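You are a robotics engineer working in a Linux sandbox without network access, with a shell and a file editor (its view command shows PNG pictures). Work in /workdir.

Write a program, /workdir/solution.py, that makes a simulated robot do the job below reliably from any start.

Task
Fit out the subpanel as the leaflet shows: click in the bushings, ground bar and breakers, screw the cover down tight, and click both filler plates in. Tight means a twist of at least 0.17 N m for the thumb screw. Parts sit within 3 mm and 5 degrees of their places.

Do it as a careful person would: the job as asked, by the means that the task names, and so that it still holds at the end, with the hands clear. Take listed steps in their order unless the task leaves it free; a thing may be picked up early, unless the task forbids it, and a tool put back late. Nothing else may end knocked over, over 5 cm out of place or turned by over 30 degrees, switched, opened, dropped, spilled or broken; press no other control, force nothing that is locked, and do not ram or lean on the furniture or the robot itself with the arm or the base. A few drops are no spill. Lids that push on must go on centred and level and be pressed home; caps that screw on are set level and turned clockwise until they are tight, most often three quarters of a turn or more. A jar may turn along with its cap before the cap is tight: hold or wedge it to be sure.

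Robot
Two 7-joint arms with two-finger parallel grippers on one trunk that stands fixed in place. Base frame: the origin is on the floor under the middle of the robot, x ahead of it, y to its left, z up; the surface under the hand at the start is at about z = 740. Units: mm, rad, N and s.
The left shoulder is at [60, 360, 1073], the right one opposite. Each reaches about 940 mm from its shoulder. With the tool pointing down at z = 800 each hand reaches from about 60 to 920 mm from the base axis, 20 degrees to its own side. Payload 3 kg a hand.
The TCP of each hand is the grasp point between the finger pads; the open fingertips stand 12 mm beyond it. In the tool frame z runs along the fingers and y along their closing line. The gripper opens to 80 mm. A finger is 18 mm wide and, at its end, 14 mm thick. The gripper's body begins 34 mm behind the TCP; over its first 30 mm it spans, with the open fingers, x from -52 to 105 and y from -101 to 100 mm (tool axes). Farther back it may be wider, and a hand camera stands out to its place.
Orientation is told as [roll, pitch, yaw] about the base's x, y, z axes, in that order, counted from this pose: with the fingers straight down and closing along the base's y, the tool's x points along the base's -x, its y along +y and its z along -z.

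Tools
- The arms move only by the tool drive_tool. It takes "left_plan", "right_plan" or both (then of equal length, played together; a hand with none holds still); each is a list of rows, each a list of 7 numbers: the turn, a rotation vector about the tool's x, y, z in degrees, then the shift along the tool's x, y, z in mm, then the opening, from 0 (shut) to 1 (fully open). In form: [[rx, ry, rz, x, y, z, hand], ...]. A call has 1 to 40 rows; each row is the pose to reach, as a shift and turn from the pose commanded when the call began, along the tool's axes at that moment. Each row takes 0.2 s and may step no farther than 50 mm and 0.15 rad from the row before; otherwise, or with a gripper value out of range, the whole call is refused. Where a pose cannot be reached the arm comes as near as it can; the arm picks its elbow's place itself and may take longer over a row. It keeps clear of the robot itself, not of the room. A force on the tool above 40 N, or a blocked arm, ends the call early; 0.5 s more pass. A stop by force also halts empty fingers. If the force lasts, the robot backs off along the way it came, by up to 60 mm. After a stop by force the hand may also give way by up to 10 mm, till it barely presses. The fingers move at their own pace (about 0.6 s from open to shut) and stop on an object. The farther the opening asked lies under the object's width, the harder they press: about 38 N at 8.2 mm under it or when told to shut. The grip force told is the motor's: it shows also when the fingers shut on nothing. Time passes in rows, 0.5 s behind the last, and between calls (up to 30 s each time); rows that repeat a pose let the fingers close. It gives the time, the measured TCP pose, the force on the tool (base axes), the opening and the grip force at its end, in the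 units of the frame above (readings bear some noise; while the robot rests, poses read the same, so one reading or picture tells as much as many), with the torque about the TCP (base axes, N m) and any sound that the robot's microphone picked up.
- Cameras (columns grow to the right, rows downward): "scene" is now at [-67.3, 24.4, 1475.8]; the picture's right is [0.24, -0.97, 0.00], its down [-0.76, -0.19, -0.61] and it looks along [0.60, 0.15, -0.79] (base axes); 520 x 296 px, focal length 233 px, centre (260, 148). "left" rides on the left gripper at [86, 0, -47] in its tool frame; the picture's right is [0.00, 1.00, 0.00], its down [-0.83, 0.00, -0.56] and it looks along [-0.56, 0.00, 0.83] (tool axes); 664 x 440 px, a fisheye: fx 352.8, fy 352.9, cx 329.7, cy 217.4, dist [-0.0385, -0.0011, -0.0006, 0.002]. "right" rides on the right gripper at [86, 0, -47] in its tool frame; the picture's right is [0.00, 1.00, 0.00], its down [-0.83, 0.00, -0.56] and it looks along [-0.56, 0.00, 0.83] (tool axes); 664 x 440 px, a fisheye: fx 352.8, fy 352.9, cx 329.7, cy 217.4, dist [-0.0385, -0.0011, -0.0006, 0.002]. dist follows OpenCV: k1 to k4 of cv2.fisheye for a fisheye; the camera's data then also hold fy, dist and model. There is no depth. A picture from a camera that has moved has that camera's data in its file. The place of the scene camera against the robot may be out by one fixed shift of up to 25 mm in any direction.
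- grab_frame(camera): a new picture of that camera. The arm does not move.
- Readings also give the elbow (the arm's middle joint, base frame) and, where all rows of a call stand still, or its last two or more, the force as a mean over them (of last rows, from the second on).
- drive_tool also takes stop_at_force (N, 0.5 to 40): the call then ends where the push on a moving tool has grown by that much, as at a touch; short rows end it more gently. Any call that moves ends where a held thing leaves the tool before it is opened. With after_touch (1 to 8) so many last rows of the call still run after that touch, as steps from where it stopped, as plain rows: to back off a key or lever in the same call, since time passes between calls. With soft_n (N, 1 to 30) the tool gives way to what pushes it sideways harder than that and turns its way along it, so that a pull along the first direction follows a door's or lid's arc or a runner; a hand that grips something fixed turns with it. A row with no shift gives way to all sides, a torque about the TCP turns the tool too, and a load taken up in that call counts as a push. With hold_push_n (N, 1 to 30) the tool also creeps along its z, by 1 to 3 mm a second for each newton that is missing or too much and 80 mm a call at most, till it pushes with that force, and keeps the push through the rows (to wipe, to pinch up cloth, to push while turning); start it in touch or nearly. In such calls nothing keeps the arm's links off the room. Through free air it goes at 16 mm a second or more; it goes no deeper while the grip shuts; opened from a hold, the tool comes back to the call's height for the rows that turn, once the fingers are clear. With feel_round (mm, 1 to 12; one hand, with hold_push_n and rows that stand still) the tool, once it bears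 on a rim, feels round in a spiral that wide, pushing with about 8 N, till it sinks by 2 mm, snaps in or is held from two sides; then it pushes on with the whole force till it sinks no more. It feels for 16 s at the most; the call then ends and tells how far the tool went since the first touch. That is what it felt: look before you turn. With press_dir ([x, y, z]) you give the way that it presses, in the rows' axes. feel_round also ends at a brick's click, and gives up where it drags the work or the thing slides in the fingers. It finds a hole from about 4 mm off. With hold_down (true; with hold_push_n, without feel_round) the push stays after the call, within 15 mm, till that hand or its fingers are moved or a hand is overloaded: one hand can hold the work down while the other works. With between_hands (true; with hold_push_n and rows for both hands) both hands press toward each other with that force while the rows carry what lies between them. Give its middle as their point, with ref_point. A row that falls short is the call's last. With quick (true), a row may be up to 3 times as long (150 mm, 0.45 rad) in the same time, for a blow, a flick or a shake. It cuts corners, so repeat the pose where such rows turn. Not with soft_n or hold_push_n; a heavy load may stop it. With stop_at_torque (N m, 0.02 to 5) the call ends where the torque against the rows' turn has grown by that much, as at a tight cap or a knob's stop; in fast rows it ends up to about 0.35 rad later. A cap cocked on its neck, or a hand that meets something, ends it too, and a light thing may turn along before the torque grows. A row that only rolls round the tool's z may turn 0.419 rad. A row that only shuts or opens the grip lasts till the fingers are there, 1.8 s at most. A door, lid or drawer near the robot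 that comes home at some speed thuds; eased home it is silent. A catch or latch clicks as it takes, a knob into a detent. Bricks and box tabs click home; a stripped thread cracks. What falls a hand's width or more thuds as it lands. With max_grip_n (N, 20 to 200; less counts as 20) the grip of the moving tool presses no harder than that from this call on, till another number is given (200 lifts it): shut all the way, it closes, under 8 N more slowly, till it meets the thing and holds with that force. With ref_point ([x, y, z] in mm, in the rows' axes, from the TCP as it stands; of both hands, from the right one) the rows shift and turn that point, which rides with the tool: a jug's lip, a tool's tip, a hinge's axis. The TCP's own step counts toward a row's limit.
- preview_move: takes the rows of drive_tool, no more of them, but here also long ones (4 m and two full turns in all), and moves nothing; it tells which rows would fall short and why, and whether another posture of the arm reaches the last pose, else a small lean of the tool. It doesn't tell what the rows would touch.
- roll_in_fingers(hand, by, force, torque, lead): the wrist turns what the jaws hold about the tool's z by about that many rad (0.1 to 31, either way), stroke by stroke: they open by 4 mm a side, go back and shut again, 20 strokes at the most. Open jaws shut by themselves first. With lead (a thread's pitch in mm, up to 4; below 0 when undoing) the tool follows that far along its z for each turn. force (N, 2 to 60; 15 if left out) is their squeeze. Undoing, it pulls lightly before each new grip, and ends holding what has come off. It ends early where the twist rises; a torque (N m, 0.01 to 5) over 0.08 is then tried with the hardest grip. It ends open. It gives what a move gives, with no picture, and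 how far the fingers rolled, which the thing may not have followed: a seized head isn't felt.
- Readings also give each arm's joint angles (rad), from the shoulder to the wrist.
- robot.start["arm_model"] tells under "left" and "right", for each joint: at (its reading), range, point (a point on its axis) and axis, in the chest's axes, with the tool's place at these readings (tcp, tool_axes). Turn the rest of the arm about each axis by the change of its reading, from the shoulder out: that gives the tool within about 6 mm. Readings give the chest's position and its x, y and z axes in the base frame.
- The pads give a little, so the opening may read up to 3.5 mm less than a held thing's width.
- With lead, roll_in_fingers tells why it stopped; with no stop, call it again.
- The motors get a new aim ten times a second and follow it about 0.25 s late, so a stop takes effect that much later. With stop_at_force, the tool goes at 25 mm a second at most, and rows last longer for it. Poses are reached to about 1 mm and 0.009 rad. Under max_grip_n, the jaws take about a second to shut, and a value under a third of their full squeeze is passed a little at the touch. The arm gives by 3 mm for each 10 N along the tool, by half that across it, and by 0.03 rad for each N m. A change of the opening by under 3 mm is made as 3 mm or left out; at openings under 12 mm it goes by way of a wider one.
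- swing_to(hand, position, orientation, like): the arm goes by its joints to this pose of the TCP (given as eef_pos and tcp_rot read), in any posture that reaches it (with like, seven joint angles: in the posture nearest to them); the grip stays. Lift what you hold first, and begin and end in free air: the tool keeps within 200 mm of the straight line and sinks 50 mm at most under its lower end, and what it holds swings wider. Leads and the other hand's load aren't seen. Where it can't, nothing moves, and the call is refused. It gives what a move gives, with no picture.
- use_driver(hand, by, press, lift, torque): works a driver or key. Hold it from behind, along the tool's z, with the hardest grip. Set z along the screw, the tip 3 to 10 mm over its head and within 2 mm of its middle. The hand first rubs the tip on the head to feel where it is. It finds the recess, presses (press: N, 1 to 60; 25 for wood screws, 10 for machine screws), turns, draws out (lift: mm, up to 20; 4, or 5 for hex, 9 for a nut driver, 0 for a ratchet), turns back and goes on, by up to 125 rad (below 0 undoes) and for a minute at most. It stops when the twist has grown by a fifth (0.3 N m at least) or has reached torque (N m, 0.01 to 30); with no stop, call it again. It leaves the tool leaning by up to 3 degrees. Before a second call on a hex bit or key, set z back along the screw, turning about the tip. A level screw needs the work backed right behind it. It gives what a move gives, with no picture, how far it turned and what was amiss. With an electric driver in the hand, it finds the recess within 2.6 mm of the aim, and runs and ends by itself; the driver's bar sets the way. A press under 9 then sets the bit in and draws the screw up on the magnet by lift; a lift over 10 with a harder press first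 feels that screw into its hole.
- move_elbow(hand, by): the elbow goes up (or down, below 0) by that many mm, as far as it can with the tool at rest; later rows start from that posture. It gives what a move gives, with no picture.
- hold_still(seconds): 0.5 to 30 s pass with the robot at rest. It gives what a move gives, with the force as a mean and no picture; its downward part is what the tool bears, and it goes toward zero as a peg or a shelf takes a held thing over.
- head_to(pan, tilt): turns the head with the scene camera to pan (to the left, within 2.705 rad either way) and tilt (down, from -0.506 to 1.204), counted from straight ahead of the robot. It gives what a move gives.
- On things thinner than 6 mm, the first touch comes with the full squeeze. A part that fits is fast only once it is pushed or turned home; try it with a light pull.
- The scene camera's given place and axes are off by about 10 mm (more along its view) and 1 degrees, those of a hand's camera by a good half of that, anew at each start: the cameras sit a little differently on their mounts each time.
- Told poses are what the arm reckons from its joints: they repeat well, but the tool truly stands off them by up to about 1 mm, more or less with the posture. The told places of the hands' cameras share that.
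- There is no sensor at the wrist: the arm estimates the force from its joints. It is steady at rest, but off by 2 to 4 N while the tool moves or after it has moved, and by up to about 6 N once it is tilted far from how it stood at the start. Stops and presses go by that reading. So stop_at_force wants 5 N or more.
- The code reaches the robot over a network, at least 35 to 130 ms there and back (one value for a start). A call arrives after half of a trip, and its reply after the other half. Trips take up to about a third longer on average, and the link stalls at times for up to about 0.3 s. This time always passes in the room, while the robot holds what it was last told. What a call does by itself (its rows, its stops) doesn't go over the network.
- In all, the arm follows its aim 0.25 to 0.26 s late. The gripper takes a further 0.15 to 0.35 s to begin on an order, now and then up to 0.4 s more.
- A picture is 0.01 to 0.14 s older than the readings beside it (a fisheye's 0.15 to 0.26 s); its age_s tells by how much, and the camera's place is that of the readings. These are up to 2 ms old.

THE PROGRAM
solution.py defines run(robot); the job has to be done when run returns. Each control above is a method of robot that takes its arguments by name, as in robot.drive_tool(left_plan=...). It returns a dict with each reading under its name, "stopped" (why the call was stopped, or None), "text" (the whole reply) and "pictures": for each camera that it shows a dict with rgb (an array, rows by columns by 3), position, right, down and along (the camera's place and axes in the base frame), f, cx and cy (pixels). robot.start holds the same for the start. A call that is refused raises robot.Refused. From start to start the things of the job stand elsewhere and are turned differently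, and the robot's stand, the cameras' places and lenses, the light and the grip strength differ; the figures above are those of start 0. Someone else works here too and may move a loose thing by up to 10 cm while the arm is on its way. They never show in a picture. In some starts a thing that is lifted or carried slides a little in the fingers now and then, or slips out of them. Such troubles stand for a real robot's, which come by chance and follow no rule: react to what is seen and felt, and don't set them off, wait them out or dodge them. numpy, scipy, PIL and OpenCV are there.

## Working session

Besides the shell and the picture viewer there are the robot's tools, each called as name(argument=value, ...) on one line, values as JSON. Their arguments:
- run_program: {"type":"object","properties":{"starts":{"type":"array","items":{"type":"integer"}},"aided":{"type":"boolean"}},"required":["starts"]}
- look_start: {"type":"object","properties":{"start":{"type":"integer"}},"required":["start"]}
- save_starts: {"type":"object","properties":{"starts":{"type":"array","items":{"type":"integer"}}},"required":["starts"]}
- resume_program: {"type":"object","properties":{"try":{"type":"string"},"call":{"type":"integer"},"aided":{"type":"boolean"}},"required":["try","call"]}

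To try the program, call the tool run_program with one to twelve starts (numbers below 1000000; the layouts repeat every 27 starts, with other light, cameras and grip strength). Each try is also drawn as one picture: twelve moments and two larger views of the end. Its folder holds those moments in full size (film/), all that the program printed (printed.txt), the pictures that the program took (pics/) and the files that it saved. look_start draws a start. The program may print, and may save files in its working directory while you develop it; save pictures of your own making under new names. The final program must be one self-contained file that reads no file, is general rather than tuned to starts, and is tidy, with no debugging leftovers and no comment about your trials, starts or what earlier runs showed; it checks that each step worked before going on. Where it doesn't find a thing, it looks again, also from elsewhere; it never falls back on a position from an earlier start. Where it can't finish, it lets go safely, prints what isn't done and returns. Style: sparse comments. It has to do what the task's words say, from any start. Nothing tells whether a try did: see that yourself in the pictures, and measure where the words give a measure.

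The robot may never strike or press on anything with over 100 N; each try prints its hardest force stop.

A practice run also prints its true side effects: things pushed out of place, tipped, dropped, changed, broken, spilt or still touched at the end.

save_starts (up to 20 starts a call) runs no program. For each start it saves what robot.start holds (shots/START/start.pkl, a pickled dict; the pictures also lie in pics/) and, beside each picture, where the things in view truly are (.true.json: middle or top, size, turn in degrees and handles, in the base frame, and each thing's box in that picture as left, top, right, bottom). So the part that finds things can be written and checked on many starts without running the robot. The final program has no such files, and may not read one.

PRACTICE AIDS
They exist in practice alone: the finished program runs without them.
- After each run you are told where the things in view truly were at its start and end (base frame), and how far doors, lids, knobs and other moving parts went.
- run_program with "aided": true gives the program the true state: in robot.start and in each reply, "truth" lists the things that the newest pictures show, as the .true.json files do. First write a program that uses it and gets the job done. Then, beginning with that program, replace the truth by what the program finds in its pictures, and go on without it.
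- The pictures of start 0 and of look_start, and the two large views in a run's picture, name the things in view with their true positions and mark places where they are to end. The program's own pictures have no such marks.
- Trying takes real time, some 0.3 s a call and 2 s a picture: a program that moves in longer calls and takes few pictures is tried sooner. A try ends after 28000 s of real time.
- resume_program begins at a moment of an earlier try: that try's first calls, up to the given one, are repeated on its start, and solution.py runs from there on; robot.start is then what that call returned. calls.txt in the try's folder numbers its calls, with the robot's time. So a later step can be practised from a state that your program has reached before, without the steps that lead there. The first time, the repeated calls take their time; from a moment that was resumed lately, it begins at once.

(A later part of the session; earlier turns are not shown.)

```bash
cd /workdir; cat src/c_vision.py
```

```text
# ---------------------------------------------------------------- pictures

CAMERA = pose(Rotation.from_matrix([[0, -0.8272, -0.562], [1, 0, 0], [0, -0.562, 0.8272]]).as_matrix(), (86, 0, -47))


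def sample(image, pixels, border=0):
    flat = np.asarray(pixels, np.float32).reshape(-1, pixels.shape[-2] if pixels.ndim > 2 else 1, 2)
    values = cv2.remap(image, flat, None, cv2.INTER_LINEAR, borderValue=border)
    return values.reshape(pixels.shape[:-1] + image.shape[2:])


def grow(mask, radius):
    disc = cv2.getStructuringElement(cv2.MORPH_ELLIPSE, (2 * abs(radius) + 1,) * 2)
    return (cv2.dilate if radius > 0 else cv2.erode)(mask.astype(np.uint8), disc) > 0


class View:
    """A hand camera's fisheye picture, its place, and which pixels look like what."""

    def __init__(self, picture, tool, gap, mount):
        self.rgb = np.asarray(picture["rgb"])
        axes = Rotation.from_matrix(np.c_[picture["right"], picture["down"], picture["along"]])
        self.told = pose(axes.as_matrix(), picture["position"])
        self.focal = np.array([picture["f"], picture["fy"]])
        self.centre = np.array([picture["cx"], picture["cy"]])
        self.dist = np.array(picture["dist"])
        self.tool, self.gap = tool, gap
        self.mount(mount)
        self.classify()

    def mount(self, correction):
        self.T = self.told @ twist(correction)
        self.eye = self.T[:3, 3]

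    def stretch(self, angle):
        k, a2 = self.dist, angle * angle
        return 1 + a2 * (k[0] + a2 * (k[1] + a2 * (k[2] + a2 * k[3])))

    def project(self, points):
        q = (points - self.eye) @ self.T[:3, :3]
        r = np.hypot(q[..., 0], q[..., 1]) + 1e-9
        angle = np.minimum(np.arctan2(r, q[..., 2]), 1.6)
        return q[..., :2] * (angle * self.stretch(angle) / r)[..., None] * self.focal + self.centre

    def on_plane(self, pixels, z):
        d = (pixels - self.centre) / self.focal
        angle = seen = np.hypot(d[:, 0], d[:, 1]) + 1e-9
        for _ in range(6):
            angle = seen / self.stretch(angle)
        rays = np.c_[d * (np.sin(angle) / seen)[:, None], np.cos(angle)] @ self.T[:3, :3].T
        return self.eye + rays * ((z - self.eye[2]) / rays[:, 2:])

    def cover(self, solids, T):
        """The pixels that the solids take up."""
        mask = np.zeros(self.rgb.shape[:2], np.uint8)
        for solid in solids:
            pixels = self.project(apply(T, np.vstack([solid.corners, solid.edges[::2, 0]])))
            cv2.fillConvexPoly(mask, cv2.convexHull((pixels * 8).astype(np.int32)), 1, shift=3)
        return mask > 0

    def classify(self):
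        image = cv2.GaussianBlur(self.rgb.astype(np.float32), (0, 0), 0.7)
        rows, columns = np.indices(image.shape[:2])
        self.valid = np.hypot(columns - self.centre[0], rows - self.centre[1]) < 1.02 * self.focal[0]
        self.valid[:2] = self.valid[-2:] = self.valid[:, :2] = self.valid[:, -2:] = False
        self.valid &= ~grow(self.cover(finger_solids(round(self.gap)), self.tool), 14)
        r, g, b = np.moveaxis(image, 2, 0)
        total = r + g + b
        warmth = (r - b) / (total + 10)
        yellowness = (2 * g - r - b) / (total + 10)
        brown = self.valid & (warmth > 0.09) & (warmth < 0.3) & (np.abs(yellowness) < 0.07)
        usual, tint, self.level = 0.17, 0.0, 330.0
        if brown.sum() > 3000:
            usual, tint, self.level = (np.median(values[brown]) for values in (warmth, yellowness, total))
        warm = warmth > usual - 0.07 + np.clip(0.55 - total / self.level, 0, 0.3) * 0.4
        toggle = (warmth > usual + 0.12) | warm & (yellowness > tint + 0.06) & (total > 0.6 * self.level)
        toggle |= (chroma(image) > 0.3) & ((g > 1.15 * r) | (b > 1.25 * r))
        toggle |= warm & grow(grow(grow(grow(toggle, -1), 1), 5), -5)
        self.looks = {
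            "table": warm & ~toggle,
            "bare": grow(warm & ~toggle, -1),
            "toggle": toggle,
            "dark": ~warm & ~toggle & (total < 0.7 * self.level),
            "pale": ~warm & ((total > 0.7 * self.level) & ~toggle | (g > 1.1 * r) & (g > 1.1 * b)),
            "grey": ~warm,
        }
        for mask in self.looks.values():
            mask &= self.valid
        self.image = image * (330 / self.level)


class Grid:
    """Square cells over a part of the table."""

    def __init__(self, low, high, cell):
        self.low, self.cell = np.asarray(low, float)[:2], cell
        self.shape = tuple(np.ceil((np.asarray(high)[:2] - self.low) / cell).astype(int) + 1)

    @functools.lru_cache(8)
    def points(self, z):
        xy = np.moveaxis(np.indices(self.shape), 0, -1) * self.cell + self.low
        return np.dstack([xy, np.full(self.shape, z)])

    def place(self, i, j):
        return self.low + self.cell * np.array([i, j])

    def read(self, values, points):
        index = np.rint((points[..., :2] - self.low) / self.cell).astype(int)
        return values[np.clip(index[..., 0], 0, self.shape[0] - 1), np.clip(index[..., 1], 0, self.shape[1] - 1)]


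def peak(scores):
    """The best score's place, to a fraction of a cell, or None if it lies on the border."""
    i, j = np.unravel_index(scores.argmax(), scores.shape)
    if min(i, j) == 0 or i == scores.shape[0] - 1 or j == scores.shape[1] - 1:
        return None
    lines = scores[i - 1:i + 2, j], scores[i, j - 1:j + 2]
    return np.array([i, j]) + [0.5 * (a - c) / (a - 2 * b + c - 1e-9) for a, b, c in lines]


def match_table(views, grid, reach, half=16):
    """Patches of the table's grain that two views share: rows of both views' numbers and pixels."""
    grain, clear = [], []
    for view in views:
        pixels = view.project(grid.points(TABLE_Z))
        grey = np.log(sample(view.image, pixels).sum(2) + 10)
        grain.append(cv2.GaussianBlur(grey, (0, 0), 1.0) - cv2.GaussianBlur(grey, (0, 0), 4.5))
        bare = sample(view.looks["table"].astype(np.float32), pixels) > 0.5
        bare &= np.linalg.norm(grid.points(TABLE_Z)[..., :2] - view.eye[:2], axis=2) < 1.3 * (view.eye[2] - TABLE_Z)
        clear.append(grow(bare & (np.abs(grain[-1]) < 0.08), -half - 7))
    rows, edge = [], half + reach
    for a, b in itertools.combinations(range(len(views)), 2):
        shared = (clear[a] & clear[b])[edge:-edge:half, edge:-edge:half]
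        for i, j in np.argwhere(shared) * half + edge:
            scores = cv2.matchTemplate(grain[b][i - edge:i + edge + 1, j - edge:j + edge + 1],
                                       grain[a][i - half:i + half + 1, j - half:j + half + 1], cv2.TM_CCOEFF_NORMED)
            found = peak(scores)
            if found is not None and scores.max() > 0.7:
                here, there = grid.place(i, j), grid.place(*(found - reach + (i, j)))
                rows.append([a, b, *views[a].project(np.r_[here, TABLE_Z]), *views[b].project(np.r_[there, TABLE_Z])])
    return np.array(rows).reshape(-1, 6)


def calibrate(views, grid):
    """How the camera really sits on its hand, from the table's grain in overlapping views."""
    correction = np.zeros(6)
    for reach in (24, 8, 5):
        rows = match_table(views, grid, reach)

        def misfit(guess):
            ends = np.zeros((2, len(rows), 3))
            for k, view in enumerate(views):
                view.mount(guess)
                for side in (0, 1):
                    mine = rows[:, side] == k
                    ends[side, mine] = view.on_plane(rows[mine, 2 + 2 * side:4 + 2 * side], TABLE_Z)
            return np.r_[(ends[0] - ends[1])[:, :2].ravel(), guess / [0.02, 0.02, 0.02, 10, 10, 10]]

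        fit = least_squares(misfit, correction, loss="cauchy", f_scale=reach / 10, x_scale="jac")
        correction = fit.x
        error = np.median(np.abs(misfit(correction)))
    return correction, len(rows), error


# ---------------------------------------------------------------- fitting shapes to pictures

def hidden_by(solids, eye, points):
    """Which points lie behind the solids as seen from the eye."""
    hidden = np.zeros(len(points), bool)
    for solid in solids:
        enter, leave = solid.span(eye, points - eye)
        hidden |= enter < np.minimum(leave, 1)
    return hidden


def outline(shape, T, eye):
    """Points on a shape's outline and on its marks as seen from the eye, the directions across them,
    and which of them are marks."""
    eye = apply(inv(T), eye)
    solids = shape.shown(T)
    p, tangent = shape.marks.transpose(1, 0, 2)
    seen = unit(eye - p)[:, 2] > 0.35
    if shape is BOX:
        rim = p + (eye - p) * ((69 - p[:, 2]) / (eye[2] - p[:, 2]))[:, None]
        seen &= (np.abs(rim[:, :2]) < (155, 95)).all(1)
    points, across = [p[seen]], [unit(np.cross(tangent, p - eye))[seen]]
    for solid in solids:
        if solid.look != shape.look:
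            continue
        p, tangent, n, m = solid.edges.transpose(1, 0, 2)
        rim = ((p - eye) * n).sum(1) * ((p - eye) * m).sum(1) < 0
        p, out = p[rim], unit(np.cross(tangent[rim], p[rim] - eye))
        out *= np.sign((out * (n + m)[rim]).sum(1))[:, None]
        bare = ~hidden_by([s for s in solids if s is not solid], eye, eye + 2 * (p + 0.7 * out - eye))
        points.append(p[bare])
        across.append(out[bare])
    points = np.vstack(points)
    return apply(T, points), np.vstack(across) @ T[:3, :3].T, np.arange(len(points)) < seen.sum()


def find_edges(shape, T, view, reach, taken):
    """For each point of the outline: the point, the direction across, how far that way the picture has
    the edge (nan if it has none), the size of a pixel there, and whether anything is in the way."""
    points, across, mark = outline(shape, T, view.eye)
    if len(points):
        seen = (sample(view.valid.view(np.uint8), view.project(points)) > 0) & (~mark | (reach <= 4))
        points, across, mark = points[seen], across[seen], mark[seen] | (shape is BAR)
    if not len(points):
        return np.zeros((0, 9))
    pixel = np.linalg.norm(points - view.eye, axis=1) / view.focal[0]
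    count = int(reach / (0.5 * pixel.mean())) + 8
    offsets = 0.5 * pixel[:, None] * np.arange(-count, count + 1)
    pixels = view.project(points[:, None] + offsets[..., None] * across[:, None])
    change = np.gradient(ndimage.gaussian_filter1d(sample(view.image, pixels), 1.0, axis=1), axis=1)
    rise = np.where(mark[:, None], np.linalg.norm(change, axis=2) / 3, change[..., 0] - change[..., 2])
    table = sample(view.looks["table"].view(np.uint8), pixels) > 0
    inside = sample(view.looks["grey"].view(np.uint8), pixels) > 0
    covered = sample(taken[view].view(np.uint8), pixels)[:, count] > 0
    crest = np.zeros(rise.shape, bool)
    crest[:, 5:-5] = ((rise[:, 5:-5] >= rise[:, 4:-6]) & (rise[:, 5:-5] > rise[:, 6:-4])
                      & (mark[:, None] | table[:, 10:] & inside[:, :-10]))
    merit = rise * crest / (1 + (offsets / (reach + pixel[:, None])) ** 2)
    k, rows = np.clip(merit.argmax(1), 1, 2 * count - 1), np.arange(len(points))
    a, b, c = rise[rows, k - 1], rise[rows, k], rise[rows, k + 1]
    found = offsets[rows, k] + 0.25 * pixel * (a - c) / np.minimum(a - 2 * b + c, -1e-6)
    return np.c_[points, across, np.where(crest[rows, k] & (b > 1.0) & ~covered, found, np.nan), pixel, covered]


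PLANAR, LEVEL, FREE = np.eye(6)[:, 2:5], np.eye(6)[:, 2:], np.eye(6)


def fit(shape, T, taken, freedom=PLANAR, reaches=(6, 3, 1.5)):
    """Moves a shape till its outline lies on the edges in the views, which map to the pixels that other
    things take up. Returns the pose and the share of the outline that then lies on an edge."""
    share = 0.0
    for reach in reaches:
        rows = np.vstack([np.zeros((0, 9))] + [find_edges(shape, T, view, reach, taken) for view in taken])
        good = rows[np.isfinite(rows[:, 6])]
        if len(good) < 8:
            return T, 0.0
        middle, gap, pixel = apply(T, shape.middle), good[:, 6], good[:, 7]
        A = np.c_[np.cross(good[:, :3] - middle, good[:, 3:6]), good[:, 3:6]] @ freedom
        steady = freedom.T @ np.diag([shape.radius ** 2] * 3 + [1] * 3) @ freedom * (8 if shape.round else 1)
        A, steady = np.c_[A, pixel], np.pad(steady * 0.3, (0, 1)) + np.diag([0] * len(steady) + [30])
        step = np.zeros(A.shape[1])
        for scale in (1, 0.7, 0.5, 0.35, 0.35):
            weight = 1 / (1 + ((gap - A @ step) / (scale * max(reach * 0.6, 1.2))) ** 2) ** 2 / (0.3 + pixel) ** 2
            step = np.linalg.solve(A.T @ (A * weight[:, None]) + steady, A.T @ (weight * gap))
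        T = about(middle, twist(freedom @ step[:-1])) @ T
        share = np.sum(np.abs(gap - A @ step) < 0.5 + 0.7 * pixel) / np.sum(1 - 0.8 * rows[:, 8])
    return T, share


def agreement(shape, T, taken):
    """How much of the views a shape explains that nothing else does (mm² a view), which share
    of its pixels that is, and which share shows bare table."""
    sums = np.zeros(4)
    solids = shape.shown(T)
    main = [s for s in solids if s.look == shape.look]
    for view, other in taken.items():
        eye = apply(inv(T), view.eye)
        masks = {shape.look: view.cover(main, T)}
        for solid in solids:
            if solid.look != shape.look:
                mask = view.cover([solid], T)
                if solid.look != "hole" and hidden_by(main, eye, solid.corners).mean() > 0.7:
                    mask &= ~masks[shape.look]
                masks[shape.look] &= ~mask
                masks[solid.look] = mask | masks.get(solid.look, False)
        area = (np.linalg.norm(eye - shape.middle) / view.focal[0]) ** 2
        for look, mask in masks.items():
            if look != "hole":
                at = np.flatnonzero(mask & view.valid)
                free = ~other.flat[at]
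                stress = 3 if look == "toggle" else 1
                sums += area * stress * np.array([len(at), free.sum(), (view.looks[look].flat[at] & free).sum(),
                                                  (view.looks["bare"].flat[at] & free).sum()])
    whole, free, new, bare = sums
    free = 0.75 * free + 0.25 * whole + 1e-6
    return (new - 2 * bare) / max(len(taken), 1), new / free, bare / free


def taken_by(things, views):
    """For each view, the pixels that the things take up."""
    taken = {view: np.zeros(view.valid.shape, bool) for view in views}
    for view, thing in itertools.product(views, things):
        way = thing.middle - view.eye
        if way @ view.T[:3, 2] > 0.2 * np.linalg.norm(way):
            taken[view] |= view.cover(thing.shape.solids, thing.T)
    return {view: grow(mask, 2) for view, mask in taken.items()}


def views_of(taken, thing, most=7):
    """The nearest of the views that look down on a thing and have much of it clear."""
    points, merit = apply(thing.T, thing.shape.skin[::5]), {}
    for view, other in taken.items():
        way = view.eye - thing.middle
        if np.hypot(*way[:2]) < 1.5 * way[2]:
            clear = sample((view.valid & ~other).view(np.uint8), view.project(points)).mean()
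            if clear > 0.3:
                merit[view] = clear / np.linalg.norm(way)
    return {view: taken[view] for view in sorted(merit, key=merit.get, reverse=True)[:most]}


def badge_score(shape, T, taken):
    """How strongly the views show the badge's colour where this pose puts it, and on how much ground."""
    points, facing, measure = shape.badge
    total = weights = 1e-9
    for view, other in taken.items():
        eye, pixels = apply(inv(T), view.eye), view.project(apply(T, points))
        weight = (sample((view.valid & ~other).view(np.uint8), pixels) > 0) * (300 / np.linalg.norm(eye)) ** 2
        weight *= ~hidden_by([s for s in shape.solids if s.look != "grey"], eye, points)
        if facing is not None:
            weight *= np.clip(unit(eye - points) @ facing - 0.15, 0, 1)
        total, weights = total + weight @ measure(sample(view.image, pixels)), weights + weight.sum()
    return total / weights, weights / len(points)


def toggle_colour(thing, views):
    """The name of a breaker's toggle colour, or None if too little of it shows."""
    toggle = [s for s in thing.shape.solids if s.look == "toggle"]
    pixels = np.vstack([view.image[view.cover(toggle, thing.T) & grow(view.looks["toggle"], -1)] for view in views])
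    if len(pixels) < 8:
        return None
    r, g, b = np.median(pixels / pixels.sum(1, keepdims=True), axis=0)
    if b > max(r, g):
        return "blue"
    if g > 1.15 * r:
        return "green"
    if thing.shape is WIDE:
        return "orange"
    return "red" if g - b < 0.35 * (r - b) else "yellow"


def inspect(thing, taken):
    """Settles what an outline leaves open: which way round a thing lies, and a breaker's colour."""
    shape = thing.shape
    if shape.round and abs(thing.T[2, 2]) < 0.9:
        thing.T = thing.T @ turn(Z, -np.arctan2(thing.T[2, 0], thing.T[2, 1]))
    foot = apply(thing.T, shape.corners)[:, 2].min()
    for flip in shape.flips:
        other = shape.settled(thing.T @ flip, foot)
        if abs(other[2, 3] - (thing.T @ flip)[2, 3]) < 2.5:
            (now, ground), (then, other_ground) = (badge_score(shape, T, taken) for T in (thing.T, other))
            if other_ground > 0.05 and then > (now + 0.02 if ground > 0.05 else 0.2):
                thing.T = other
            elif ground > 0.05 > other_ground and now < 0.05 and shape is BAR:
                thing.T = other
    if shape in (NARROW, WIDE):
        thing.colour = toggle_colour(thing, taken) or thing.colour


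# ---------------------------------------------------------------- finding things

def votes(views, points, masks):
    """For points in space: the weight of the views that show them (first mask), and the share with each
    further mask set."""
    sums = 0
    for view in views:
        way = view.eye - points
        steep = np.hypot(way[..., 0], way[..., 1]) < 1.5 * way[..., 2]
        layers = np.dstack(masks(view)).astype(np.float32)
        weight = steep * 300 / np.linalg.norm(way, axis=-1)
        sums = sums + sample(layers * layers[..., :1], view.project(points)) * weight[..., None]
    return sums[..., 0], *np.moveaxis(sums[..., 1:] / (sums[..., :1] + 0.2), -1, 0)


LEVELS = {"dark": (4, 13, 25, 45), "grey": (4, 13, 25, 45), "pale": (5, 9.5, 13.5, 21)}


@functools.lru_cache(None)
def templates(shape, cell):
    """For each way of resting: the poses at the origin, their sections at the levels, and the same with a rim."""
    n = int(shape.radius / cell) + 4
    cells = np.stack([Grid((-n * cell,) * 2, (n * cell,) * 2, cell).points(z) for z in LEVELS[shape.look]], axis=2)
    sets = []
    for rest in shape.rests:
        points = apply(inv(rest), cells)
        depth = shape.depth(points)
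        inside = (depth < 0).astype(np.float32)
        for solid in shape.solids:
            if solid.look in ("toggle", "hole"):
                inside[solid.depth(points) < 0.5] = 0
        rimmed = inside - np.float32(0.25) * ((depth > 0.7 * cell) & (depth < 2.2 * cell))
        yaws = np.arange(0, 360, 360 if shape.round and abs(rest[2, 2]) > 0.9 else 10 if shape.radius < 55 else 5)
        warps = [cv2.getRotationMatrix2D((n, n), float(yaw), 1) for yaw in yaws]
        sets.append(([turn(Z, yaw * DEG) @ rest for yaw in yaws],
                     *([cv2.warpAffine(layers, M, (2 * n + 1,) * 2) for M in warps] for layers in (inside, rimmed))))
    return n, sets


def candidates(shape, evidence, grid, window):
    """Resting poses, within a window of the grid, in which the shape fills what the views leave uncarved."""
    n, sets = templates(shape, grid.cell)
    rows, columns = window
    crop = np.pad(evidence, ((n, n), (n, n), (0, 0)))[rows.start:rows.stop + 2 * n, columns.start:columns.stop + 2 * n]
    found = []
    for poses, insides, rimmed in sets:
        volume = insides[0].sum()
        if evidence[window].clip(0).sum() < 0.3 * volume:
            continue
        scores = np.array([cv2.matchTemplate(crop, kernel, cv2.TM_CCORR) for kernel in rimmed])
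        least = (0.2 if shape is BAR else 0.4) * volume
        tops = (scores == ndimage.maximum_filter(scores, (5, 7, 7), mode="wrap")) & (scores > least)
        for k, i, j in np.argwhere(tops):
            if (crop[i:i + 2 * n + 1, j:j + 2 * n + 1] * insides[k]).sum() > 0.4 * least:
                T = shift(*grid.place(rows.start + i, columns.start + j), TABLE_Z) @ poses[k]
                found.append((scores[k, i, j], Thing(shape, T)))
    return found


def detect(views, grid, shapes, known, allowed):
    """The things of these shapes that rest on the grid's part of the table, besides the known ones."""
    taken = taken_by(known, views)
    options, things = [], []
    for look in sorted({shape.look for shape in shapes}):
        layers = []
        for z in LEVELS[look]:
            _, bare, alike = votes(views, grid.points(TABLE_Z + z),
                                   lambda view: (view.valid & ~taken[view], view.looks["table"], view.looks[look]))
            carved = (1.5 if look == "pale" else 3) * np.clip(2.5 * bare - 0.15, 0, 1)
            layers.append(np.minimum(1, 2.2 * alike) * allowed - carved)
        evidence = np.dstack(layers).astype(np.float32)
        blobs = ndimage.label(grow(grow(evidence[..., :3].max(2) > 0.45, -1), 4))[0]
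        for window, shape in itertools.product(ndimage.find_objects(blobs), shapes):
            options += candidates(shape, evidence, grid, window) if shape.look == look else []
    options.sort(key=lambda option: -option[0])

    def accept(thing):
        if agreement(thing.shape, thing.T, views_of(taken, thing))[1] > 0.45:
            if not any(thing.overlaps(other) for other in known + things):
                things.append(thing)
                for view, mask in taken_by([thing], views).items():
                    taken[view] |= mask
                options[:] = [c for c in options if thing.depth(c[1].middle) > 0]

    doubtful = []
    while options:
        top, first = options[0]
        rivals = [c for c in options if c[0] > 0.45 * top
                  and np.linalg.norm((c[1].middle - first.middle)[:2]) < 0.6 * first.shape.radius][:16]
        options[:] = [c for c in options if c not in rivals]
        seen_in, merits = views_of(taken, first), {}
        for _, thing in rivals if len(seen_in) > 1 else ():
            if agreement(thing.shape, thing.T, dict(list(seen_in.items())[:3]))[1] < 0.3:
                continue
            thing.T, thing.share = fit(thing.shape, thing.T, seen_in, reaches=(2.5 * grid.cell, 1.5 * grid.cell, 1.5))
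            gain, new, bare = agreement(thing.shape, thing.T, seen_in)
            if DEBUG: print('   ', thing.name, thing.T[2, :3], thing.middle, round(thing.share, 2), round(gain), round(new, 2), round(bare, 2))
            if thing.share > 0.33 and new > 0.45 and bare < 0.17 and grid.read(allowed, thing.middle):
                if not any(thing.overlaps(other) for other in known + things):
                    merits[thing] = gain * thing.share ** 1.5
        if merits and max(merits, key=merits.get).share > 0.5:
            accept(max(merits, key=merits.get))
        else:
            doubtful += merits
    for thing in sorted(doubtful, key=lambda t: -t.share - t.shape.radius / 300):
        accept(thing)
    for thing in things:
        polish(thing, views, known + things)
    return things


def polish(thing, views, things):
    """Fits a thing again among its neighbours, and lets it lean or stand higher if the views insist."""
    near = [t for t in things if t is not thing and np.linalg.norm(t.middle - thing.middle) < t.shape.radius + 150]
    seen_in = views_of(taken_by(near, views), thing)
    if not seen_in:
        return
    thing.T, thing.share = fit(thing.shape, thing.T, seen_in, reaches=(3, 1.5))
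    if thing.shape in PARTS and thing.share < 0.85:
        T, share = fit(thing.shape, thing.T, seen_in, FREE, (5, 4, 3, 2, 1.5))
        moved = apply(T, thing.shape.corners)[:, 2] - apply(thing.T, thing.shape.corners)[:, 2]
        if share > thing.share + 0.12 and moved.max() > 2.5 and moved.min() > -2.5:
            thing.T, thing.share = T, share
    inspect(thing, seen_in)
DEBUG=0
```

```bash
cd /workdir; cat src/e_scene.py; cat hooks.py; cat build.py ex.sh
```

```text
# ---------------------------------------------------------------- the scene

class Relief:
    """Heights above the table, over a grid."""

    def __init__(self, grid, heights=None):
        self.grid = grid
        self.heights = np.zeros(grid.shape, np.float32) if heights is None else heights.astype(np.float32)

    def add(self, solids, T):
        for solid in solids:
            corners = (apply(T, solid.corners)[:, :2] - self.grid.low) / self.grid.cell
            low = np.clip(np.floor(corners.min(0)).astype(int), 0, self.grid.shape)
            high = np.clip(np.ceil(corners.max(0)).astype(int) + 1, 0, self.grid.shape)
            window = np.s_[low[0]:high[0], low[1]:high[1]]
            xy = np.moveaxis(np.mgrid[window], 0, -1) * self.grid.cell + self.grid.low
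            enter, leave = solid.span(apply(inv(T), np.insert(xy, 2, TABLE_Z, axis=2)), T[2, :3])
            self.heights[window] = np.maximum(self.heights[window], np.where(enter < leave, leave, 0))
        return self

    def with_things(self, things):
        for thing in things:
            self.add([s for s in thing.shape.solids if s.look != "hole"], thing.T)
        return self

    def on(self, grid):
        rows, columns = (np.rint(np.arange(n) * grid.cell / self.grid.cell).astype(int).clip(0, m - 1)
                         for n, m in zip(grid.shape, self.grid.shape))
        return Relief(grid, self.heights[np.ix_(rows, columns)])

    def widened(self, margin):
        n = 2 * int(np.ceil(margin / self.grid.cell)) + 1
        disc = np.hypot(*(np.indices((n, n)) - n // 2)) <= n / 2
        heights = np.where(self.heights > 0, self.heights + 0.7 * margin, 0).astype(np.float32)
        return Relief(self.grid, cv2.dilate(heights, disc.astype(np.uint8)))

    def clearance(self, points):
        """How far the lowest of each set of points stands above the relief."""
        return (points[..., 2] - TABLE_Z - self.grid.read(self.heights, points)).min(-1)


FINE, TABLE, COARSE = (Grid((190, -760), (1100, 860), cell) for cell in (1, 2, 4))
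HOLDER = slab(101, 18, (0, 20))


def find_holder(views):
    """The wooden screw holder, which differs from the table only in being lighter."""
    grid = Grid(TABLE.low, (1000, 640), 4)
    _, light = votes(views, grid.points(TABLE_Z + 20),
                     lambda view: (view.valid, view.looks["table"] & (view.image.sum(2) > 420)))
    cells = Grid((-120, -120), (120, 120), grid.cell).points(10)
    best, found = 0.45, None
    for yaw in np.arange(0, 180, 3) * DEG:
        depth = HOLDER.depth(apply(turn(Z, -yaw), cells))
        inside, rim = depth < 0, (depth > 3) & (depth < 14)
        scores = cv2.filter2D(light.astype(np.float32), -1, np.float32(inside / inside.sum() - rim / rim.sum()))
        if scores.max() > best:
            best = scores.max()
            found = shift(*grid.place(*np.unravel_index(scores.argmax(), scores.shape)), TABLE_Z) @ turn(Z, yaw)
    return found


class Scene:
    """What stands where: the box, the loose things, those already fitted, and other obstacles."""

    def __init__(self):
        self.box, self.loose, self.fitted = None, [], []
        self.fixed = Relief(TABLE, np.clip(2 * (TABLE.points(0)[..., 0] - 790), 75, 280))
        self.open = np.ones(TABLE.shape, bool)

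    @property
    def things(self):
        return [self.box] * bool(self.box) + self.fitted + self.loose

    def find_large(self, views):
        """Finds the box and the cover, and takes whatever else hides much of the table as an obstacle."""
        grid = Grid((230, -560), (950, 850), 5)
        found = detect(views, grid, [BOX, COVER], [], np.ones(grid.shape, bool))
        box, cover = (max((t for t in found if t.shape is shape), key=lambda t: t.share, default=None)
                      for shape in (BOX, COVER))
        if not box or not cover:
            return False
        self.box, self.loose = box, [cover]
        taken = taken_by([cover], views)
        box.T = max((box.T, box.T @ turn(Z, np.pi)), key=lambda T: fit(BOX, T, views_of(taken, box), reaches=(2,))[1])
        polish(box, views, [cover])
        _, bare, dark = votes(views, TABLE.points(TABLE_Z),
                              lambda view: (view.valid, view.looks["table"], view.looks["dark"]))
        hidden = (bare < 0.3) & (Relief(TABLE).with_things(self.things).heights == 0)
        large = cv2.morphologyEx(np.pad(hidden, 20, mode="edge").astype(np.uint8), cv2.MORPH_OPEN, np.ones((55, 55)))
        large = large[20:-20, 20:-20] > 0
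        large |= grow(large, 14) & grow(grow(hidden & (dark < 0.5), -3), 3)
        self.open = ~grow(large, 3) & (np.hypot(*(np.abs(TABLE.points(0)[..., :2]) - (60, 360)).T).T < 930)
        # The leaflet leans back from its front edge; other things at the back are no taller than a carton.
        front = cv2.morphologyEx(large.astype(np.uint8), cv2.MORPH_OPEN, np.ones((1, 150))) > 0
        behind = np.cumsum(large, axis=0) * TABLE.cell
        sloping = (front & (behind < 50)).any(0)
        self.fixed = Relief(TABLE, large * np.clip(2 * behind + 12, np.where(sloping, 0, 95), np.where(sloping, 280, 110)))
        holder = find_holder(views)
        if holder is not None:
            self.fixed.add([HOLDER], holder)
        return True

    def confirm(self, thing, views):
        """Fits a thing to new views. Returns whether they bear it out, or None if they hardly show it."""
        seen_in = views_of(taken_by([t for t in self.things if t is not thing], views), thing)
        if not seen_in:
            return None
        T, share = fit(thing.shape, thing.T, seen_in, reaches=(6, 4, 2.5, 1.5))
        _, new, bare = agreement(thing.shape, T, seen_in)
        if share < 0.45 or new < 0.45 or bare > 0.13:
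            return False
        thing.T, thing.share = T, max(share, 0.51)
        inspect(thing, seen_in)
        return True

    def find_parts(self, views, centre=None, radius=170):
        """Checks the loose things and looks for those that lack, everywhere or round a place."""
        low, high = np.array((210, -700)), np.array((1010, 700))
        if centre is not None:
            low, high = np.maximum(low, centre[:2] - radius), np.minimum(high, centre[:2] + radius)
        for thing in list(self.loose):
            if np.all((low < thing.middle[:2]) & (thing.middle[:2] < high)):
                if thing.share <= 0.5 or self.confirm(thing, views) is False:
                    self.loose.remove(thing)
        lacking = self.lacking()
        if COVER.name in lacking:
            grid = Grid(low - 100, high + 150, 5)
            self.loose += detect(views, grid, [COVER], self.things, np.ones(grid.shape, bool))[:1]
        if lacking:
            grid = Grid(low, high, 2)
            self.loose += detect(views, grid, PARTS, self.things, TABLE.read(self.open, grid.points(0)))
        if not self.lacking():
            self.loose = [t for t in self.loose if t.share > 0.5]

    def lacking(self):
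        """The names of the parts that are neither fitted nor found."""
        have = collections.Counter(t.name for t in self.things if t.share > 0.5)
        return list((NEEDED - have).elements())

    def doubtful(self, views):
        """Places that want a closer look: poor fits, and table that no view has shown and no thing explains."""
        _, bare = votes(views, TABLE.points(TABLE_Z + 6), lambda view: (view.valid, view.looks["table"]))
        sure = [t for t in self.things if t.share > 0.5]
        explained = Relief(TABLE).with_things(sure).widened(2).heights > 0
        hidden = grow(grow((bare < 0.25) & grow(self.open, -8) & ~explained, -2), 2)
        hidden[:25], hidden[-50:], hidden[:, :60], hidden[:, -90:] = False, False, False, False
        labels, count = ndimage.label(hidden)
        blobs = sorted((TABLE.points(TABLE_Z)[labels == k + 1] for k in range(count)), key=len, reverse=True)
        return [t.middle for t in self.loose if t.share <= 0.5] + [b.mean(0) for b in blobs if len(b) > 25]


BREAKERS = [("orange", WIDE, (0, 1)), ("green", WIDE, (2, 3)), ("red", NARROW, (4,)), ("yellow", NARROW, (5,)),
            ("blue", NARROW, (6,)), ("red", NARROW, (7,)), ("yellow", NARROW, (8,)), ("blue", NARROW, (9,))]
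NEEDED = collections.Counter([f"{colour} {shape.name}" for colour, shape, _ in BREAKERS]
                             + [BUSHING.name, SCREW.name] * 4 + [BAR.name, COVER.name] + [FILLER.name] * 2)


# ---- development hooks
import pickle, time, traceback, zlib, base64, os
np.set_printoptions(precision=1, suppress=True, linewidth=170)
QUIET = False; LOG = []; STATE = {'calls': 0, 'pics': 0, 'truth': [], 'time': 0}
class Proxy:
    def __init__(self, robot): self._r = robot; self.start = robot.start; self.Refused = robot.Refused
    def __getattr__(self, name):
        def call(**k):
            STATE['calls'] += 1
            try: r = getattr(self._r, name)(**k)
            except self._r.Refused as e:
                STATE['calls'] -= 1; QUIET or print('   refused', name, str(e)[:200]); raise
            STATE['time'] = r.get('time', STATE['time']); STATE['text'] = r['text']
            if name == 'grab_frame': STATE['truth'] = r.get('truth') or []
            for l in r['text'].splitlines():
                if 'heard' in l or 'out of reach' in l or 'stopped' in l and 'as much as was asked' not in l: print(f'      [{STATE["calls"]}] {name}', l[:170])
            return r
        return call
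_look = Arm.look
def look(self):
    v = _look(self); STATE['pics'] += 1; STATE['view'] = v
    LOG.append(dict(kind='view', n=STATE['pics'], call=STATE['calls'], side=self.side, told=v.told.copy(), tool=v.tool, gap=v.gap, mount=self.mount, focal=v.focal, centre=v.centre, dist=v.dist, png=cv2.imencode('.png', v.rgb)[1]))
    return v
Arm.look = look
def pack(t): return (t.shape.name, t.T.copy(), t.colour, t.share)
def note(self, tag, thing, T, value, E):
    txt = f'   [{STATE["calls"]}|{STATE["pics"]}] {tag} {value if not isinstance(value, float) else round(value, 2)} '
    txt += f'{E[:3, 3]} {rotvec(E) / DEG}' if tag not in ('press', 'touch', 'roll', 'twist') else f'{apply(inv(self.scene.box.T), E[:3, 3])}'
    if T is not None:
        LOG.append(dict(kind='fit', tag=tag, n=STATE['pics'], shape=thing.shape.name, T=T, before=thing.T.copy(), E=E, things=[pack(t) for t in self.scene.things if t is not thing]))
        if STATE['truth'] and tag != 'box':
            m = apply(T, thing.shape.middle); u = min(STATE['truth'], key=lambda u: np.linalg.norm(u['centre'] - m)); txt += f' truth-est {u["centre"] - m} tilt {u["tilt"]}'
    print(txt[:230])
Job.note = note
def dump(job):
    sc = job.scene; names = [[s.place + s.name for s in g] for g in job.groups]
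    return dict(box=pack(sc.box), loose=[pack(t) for t in sc.loose], fitted=[pack(t) for t in sc.fitted], fixed=sc.fixed.heights.astype(np.float16), open=np.packbits(sc.open), groups=names,
                arms=[(a.mount, a.offset, a.opening) for a in job.arms], calls=STATE['calls'])
def restore(job, d):
    SH = {s.name: s for s in PARTS + [BOX, COVER]}; mk = lambda p: Thing(SH[p[0]], p[1], p[2], p[3]); sc = job.scene
    sc.box, sc.loose, sc.fitted = mk(d['box']), [mk(p) for p in d['loose']], [mk(p) for p in d['fitted']]
    sc.fixed = Relief(TABLE, d['fixed']); sc.open = np.unpackbits(d['open'])[:sc.open.size].reshape(TABLE.shape) > 0
    keep = sum(d['groups'], []); job.groups = [g for g in ([s for s in g if s.place + s.name in keep] for g in job.groups) if g]
    for a, (m, o, g) in zip(job.arms, d['arms']): a.mount, a.offset, a.opening = m, o, g
    STATE['calls'] = d['calls']
class Done(BaseException): pass
_advance = Job.advance
def advance(self, group):
    LOG.append(dict(kind='state', **dump(self)))
    STATE['steps'] = STATE.get('steps', 0) + 1
    if STATE['steps'] > STEPS or group[0].shape.name == UNTIL: raise Done
    print(f'== call {STATE["calls"]} t={STATE["time"]:.0f} wall={time.time() - STATE["t0"]:.0f}', group[0].name)
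    _advance(self, group)
Job.advance = advance
def wrap(name):
    f = getattr(Job, name)
    def g(self, *a, **k):
        st = [s for s in a if isinstance(s, Stop)][-1]
        print(f'  {name}', a[0].name if name == 'pick' else '', st.arm.side, st.T[:3, 3].round(), 'tilt', int(np.arccos(np.clip(-st.T[2, 2], -1, 1)) / DEG), 'w', st.width, st.seat.place if st.seat else '')
        return f(self, *a, **k)
    setattr(Job, name, g)
for n in ('pick', 'put_down', 'pass_over', 'install'): wrap(n)
def make_job(robot):
    STATE['t0'] = time.time(); d = None
    if RESUME and robot.start['time'] > 1:
        res = pickle.loads(zlib.decompress(base64.b64decode(RESUME))); d = res[min(res, key=lambda t: abs(t - robot.start['time']))]
        robot.start.setdefault('arm_model', d['arm_model'])
    job = Job(Proxy(robot))
    if d: restore(job, d)
    if SKIP: job.groups = [g for g in job.groups if g[0].shape.name not in SKIP]
    return job
def main(job): job.run()
def run(robot):
    job = make_job(robot)
    try: main(job)
    except Done: pass
    except Exception: traceback.print_exc(file=__import__('sys').stdout)
    print('END call', STATE['calls'], 't', STATE['time'], 'wall', round(time.time() - STATE['t0']))
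    pickle.dump(LOG, open('log.pkl', 'wb'))
"""build.py [steps=N] [until=shape] [skip=a,b] [resume=try:call] | final"""
import sys,glob,pickle,zlib,base64
src=''.join(open(f).read() for f in sorted(glob.glob('/workdir/src/*.py')))
o=dict(a.split('=') for a in sys.argv[1:] if '=' in a)
if 'final' not in sys.argv:
    res=None
    if 'resume' in o:
        res={}
        for r in o['resume'].split(','):
            t,c=r.split(':'); dr=glob.glob(f'/workdir/runs/{t}*')[0]; d=[e for e in pickle.load(open(dr+'/log.pkl','rb')) if e['kind']=='state' and e['calls']==int(c)][0]
            d['arm_model']=pickle.load(open(f"/workdir/shots/{int(dr.split('start')[1].split('_')[0])%27}/start.pkl",'rb'))['arm_model']
            res[[float(l.split()[1]) for l in open(dr+'/calls.txt') if l.split()[0]==c][0]]=d
        res=base64.b64encode(zlib.compress(pickle.dumps(res))).decode()
    src+=open('/workdir/hooks.py').read()+f"\nSTEPS={o.get('steps',999)}; UNTIL={o.get('until')!r}; SKIP={o.get('skip','').split(',')!r}; RESUME={res!r}\n"
open('/workdir/solution.py','w').write(src); compile(src,'s','exec'); print(len(src.splitlines()),'lines')
#!/bin/bash
# ex.sh name [build options]
n=$1; shift; python /workdir/build.py "$@" && cat /workdir/exps/$n.py >> /workdir/solution.py && python -c "compile(open('/workdir/solution.py').read(),'s','exec')"
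```

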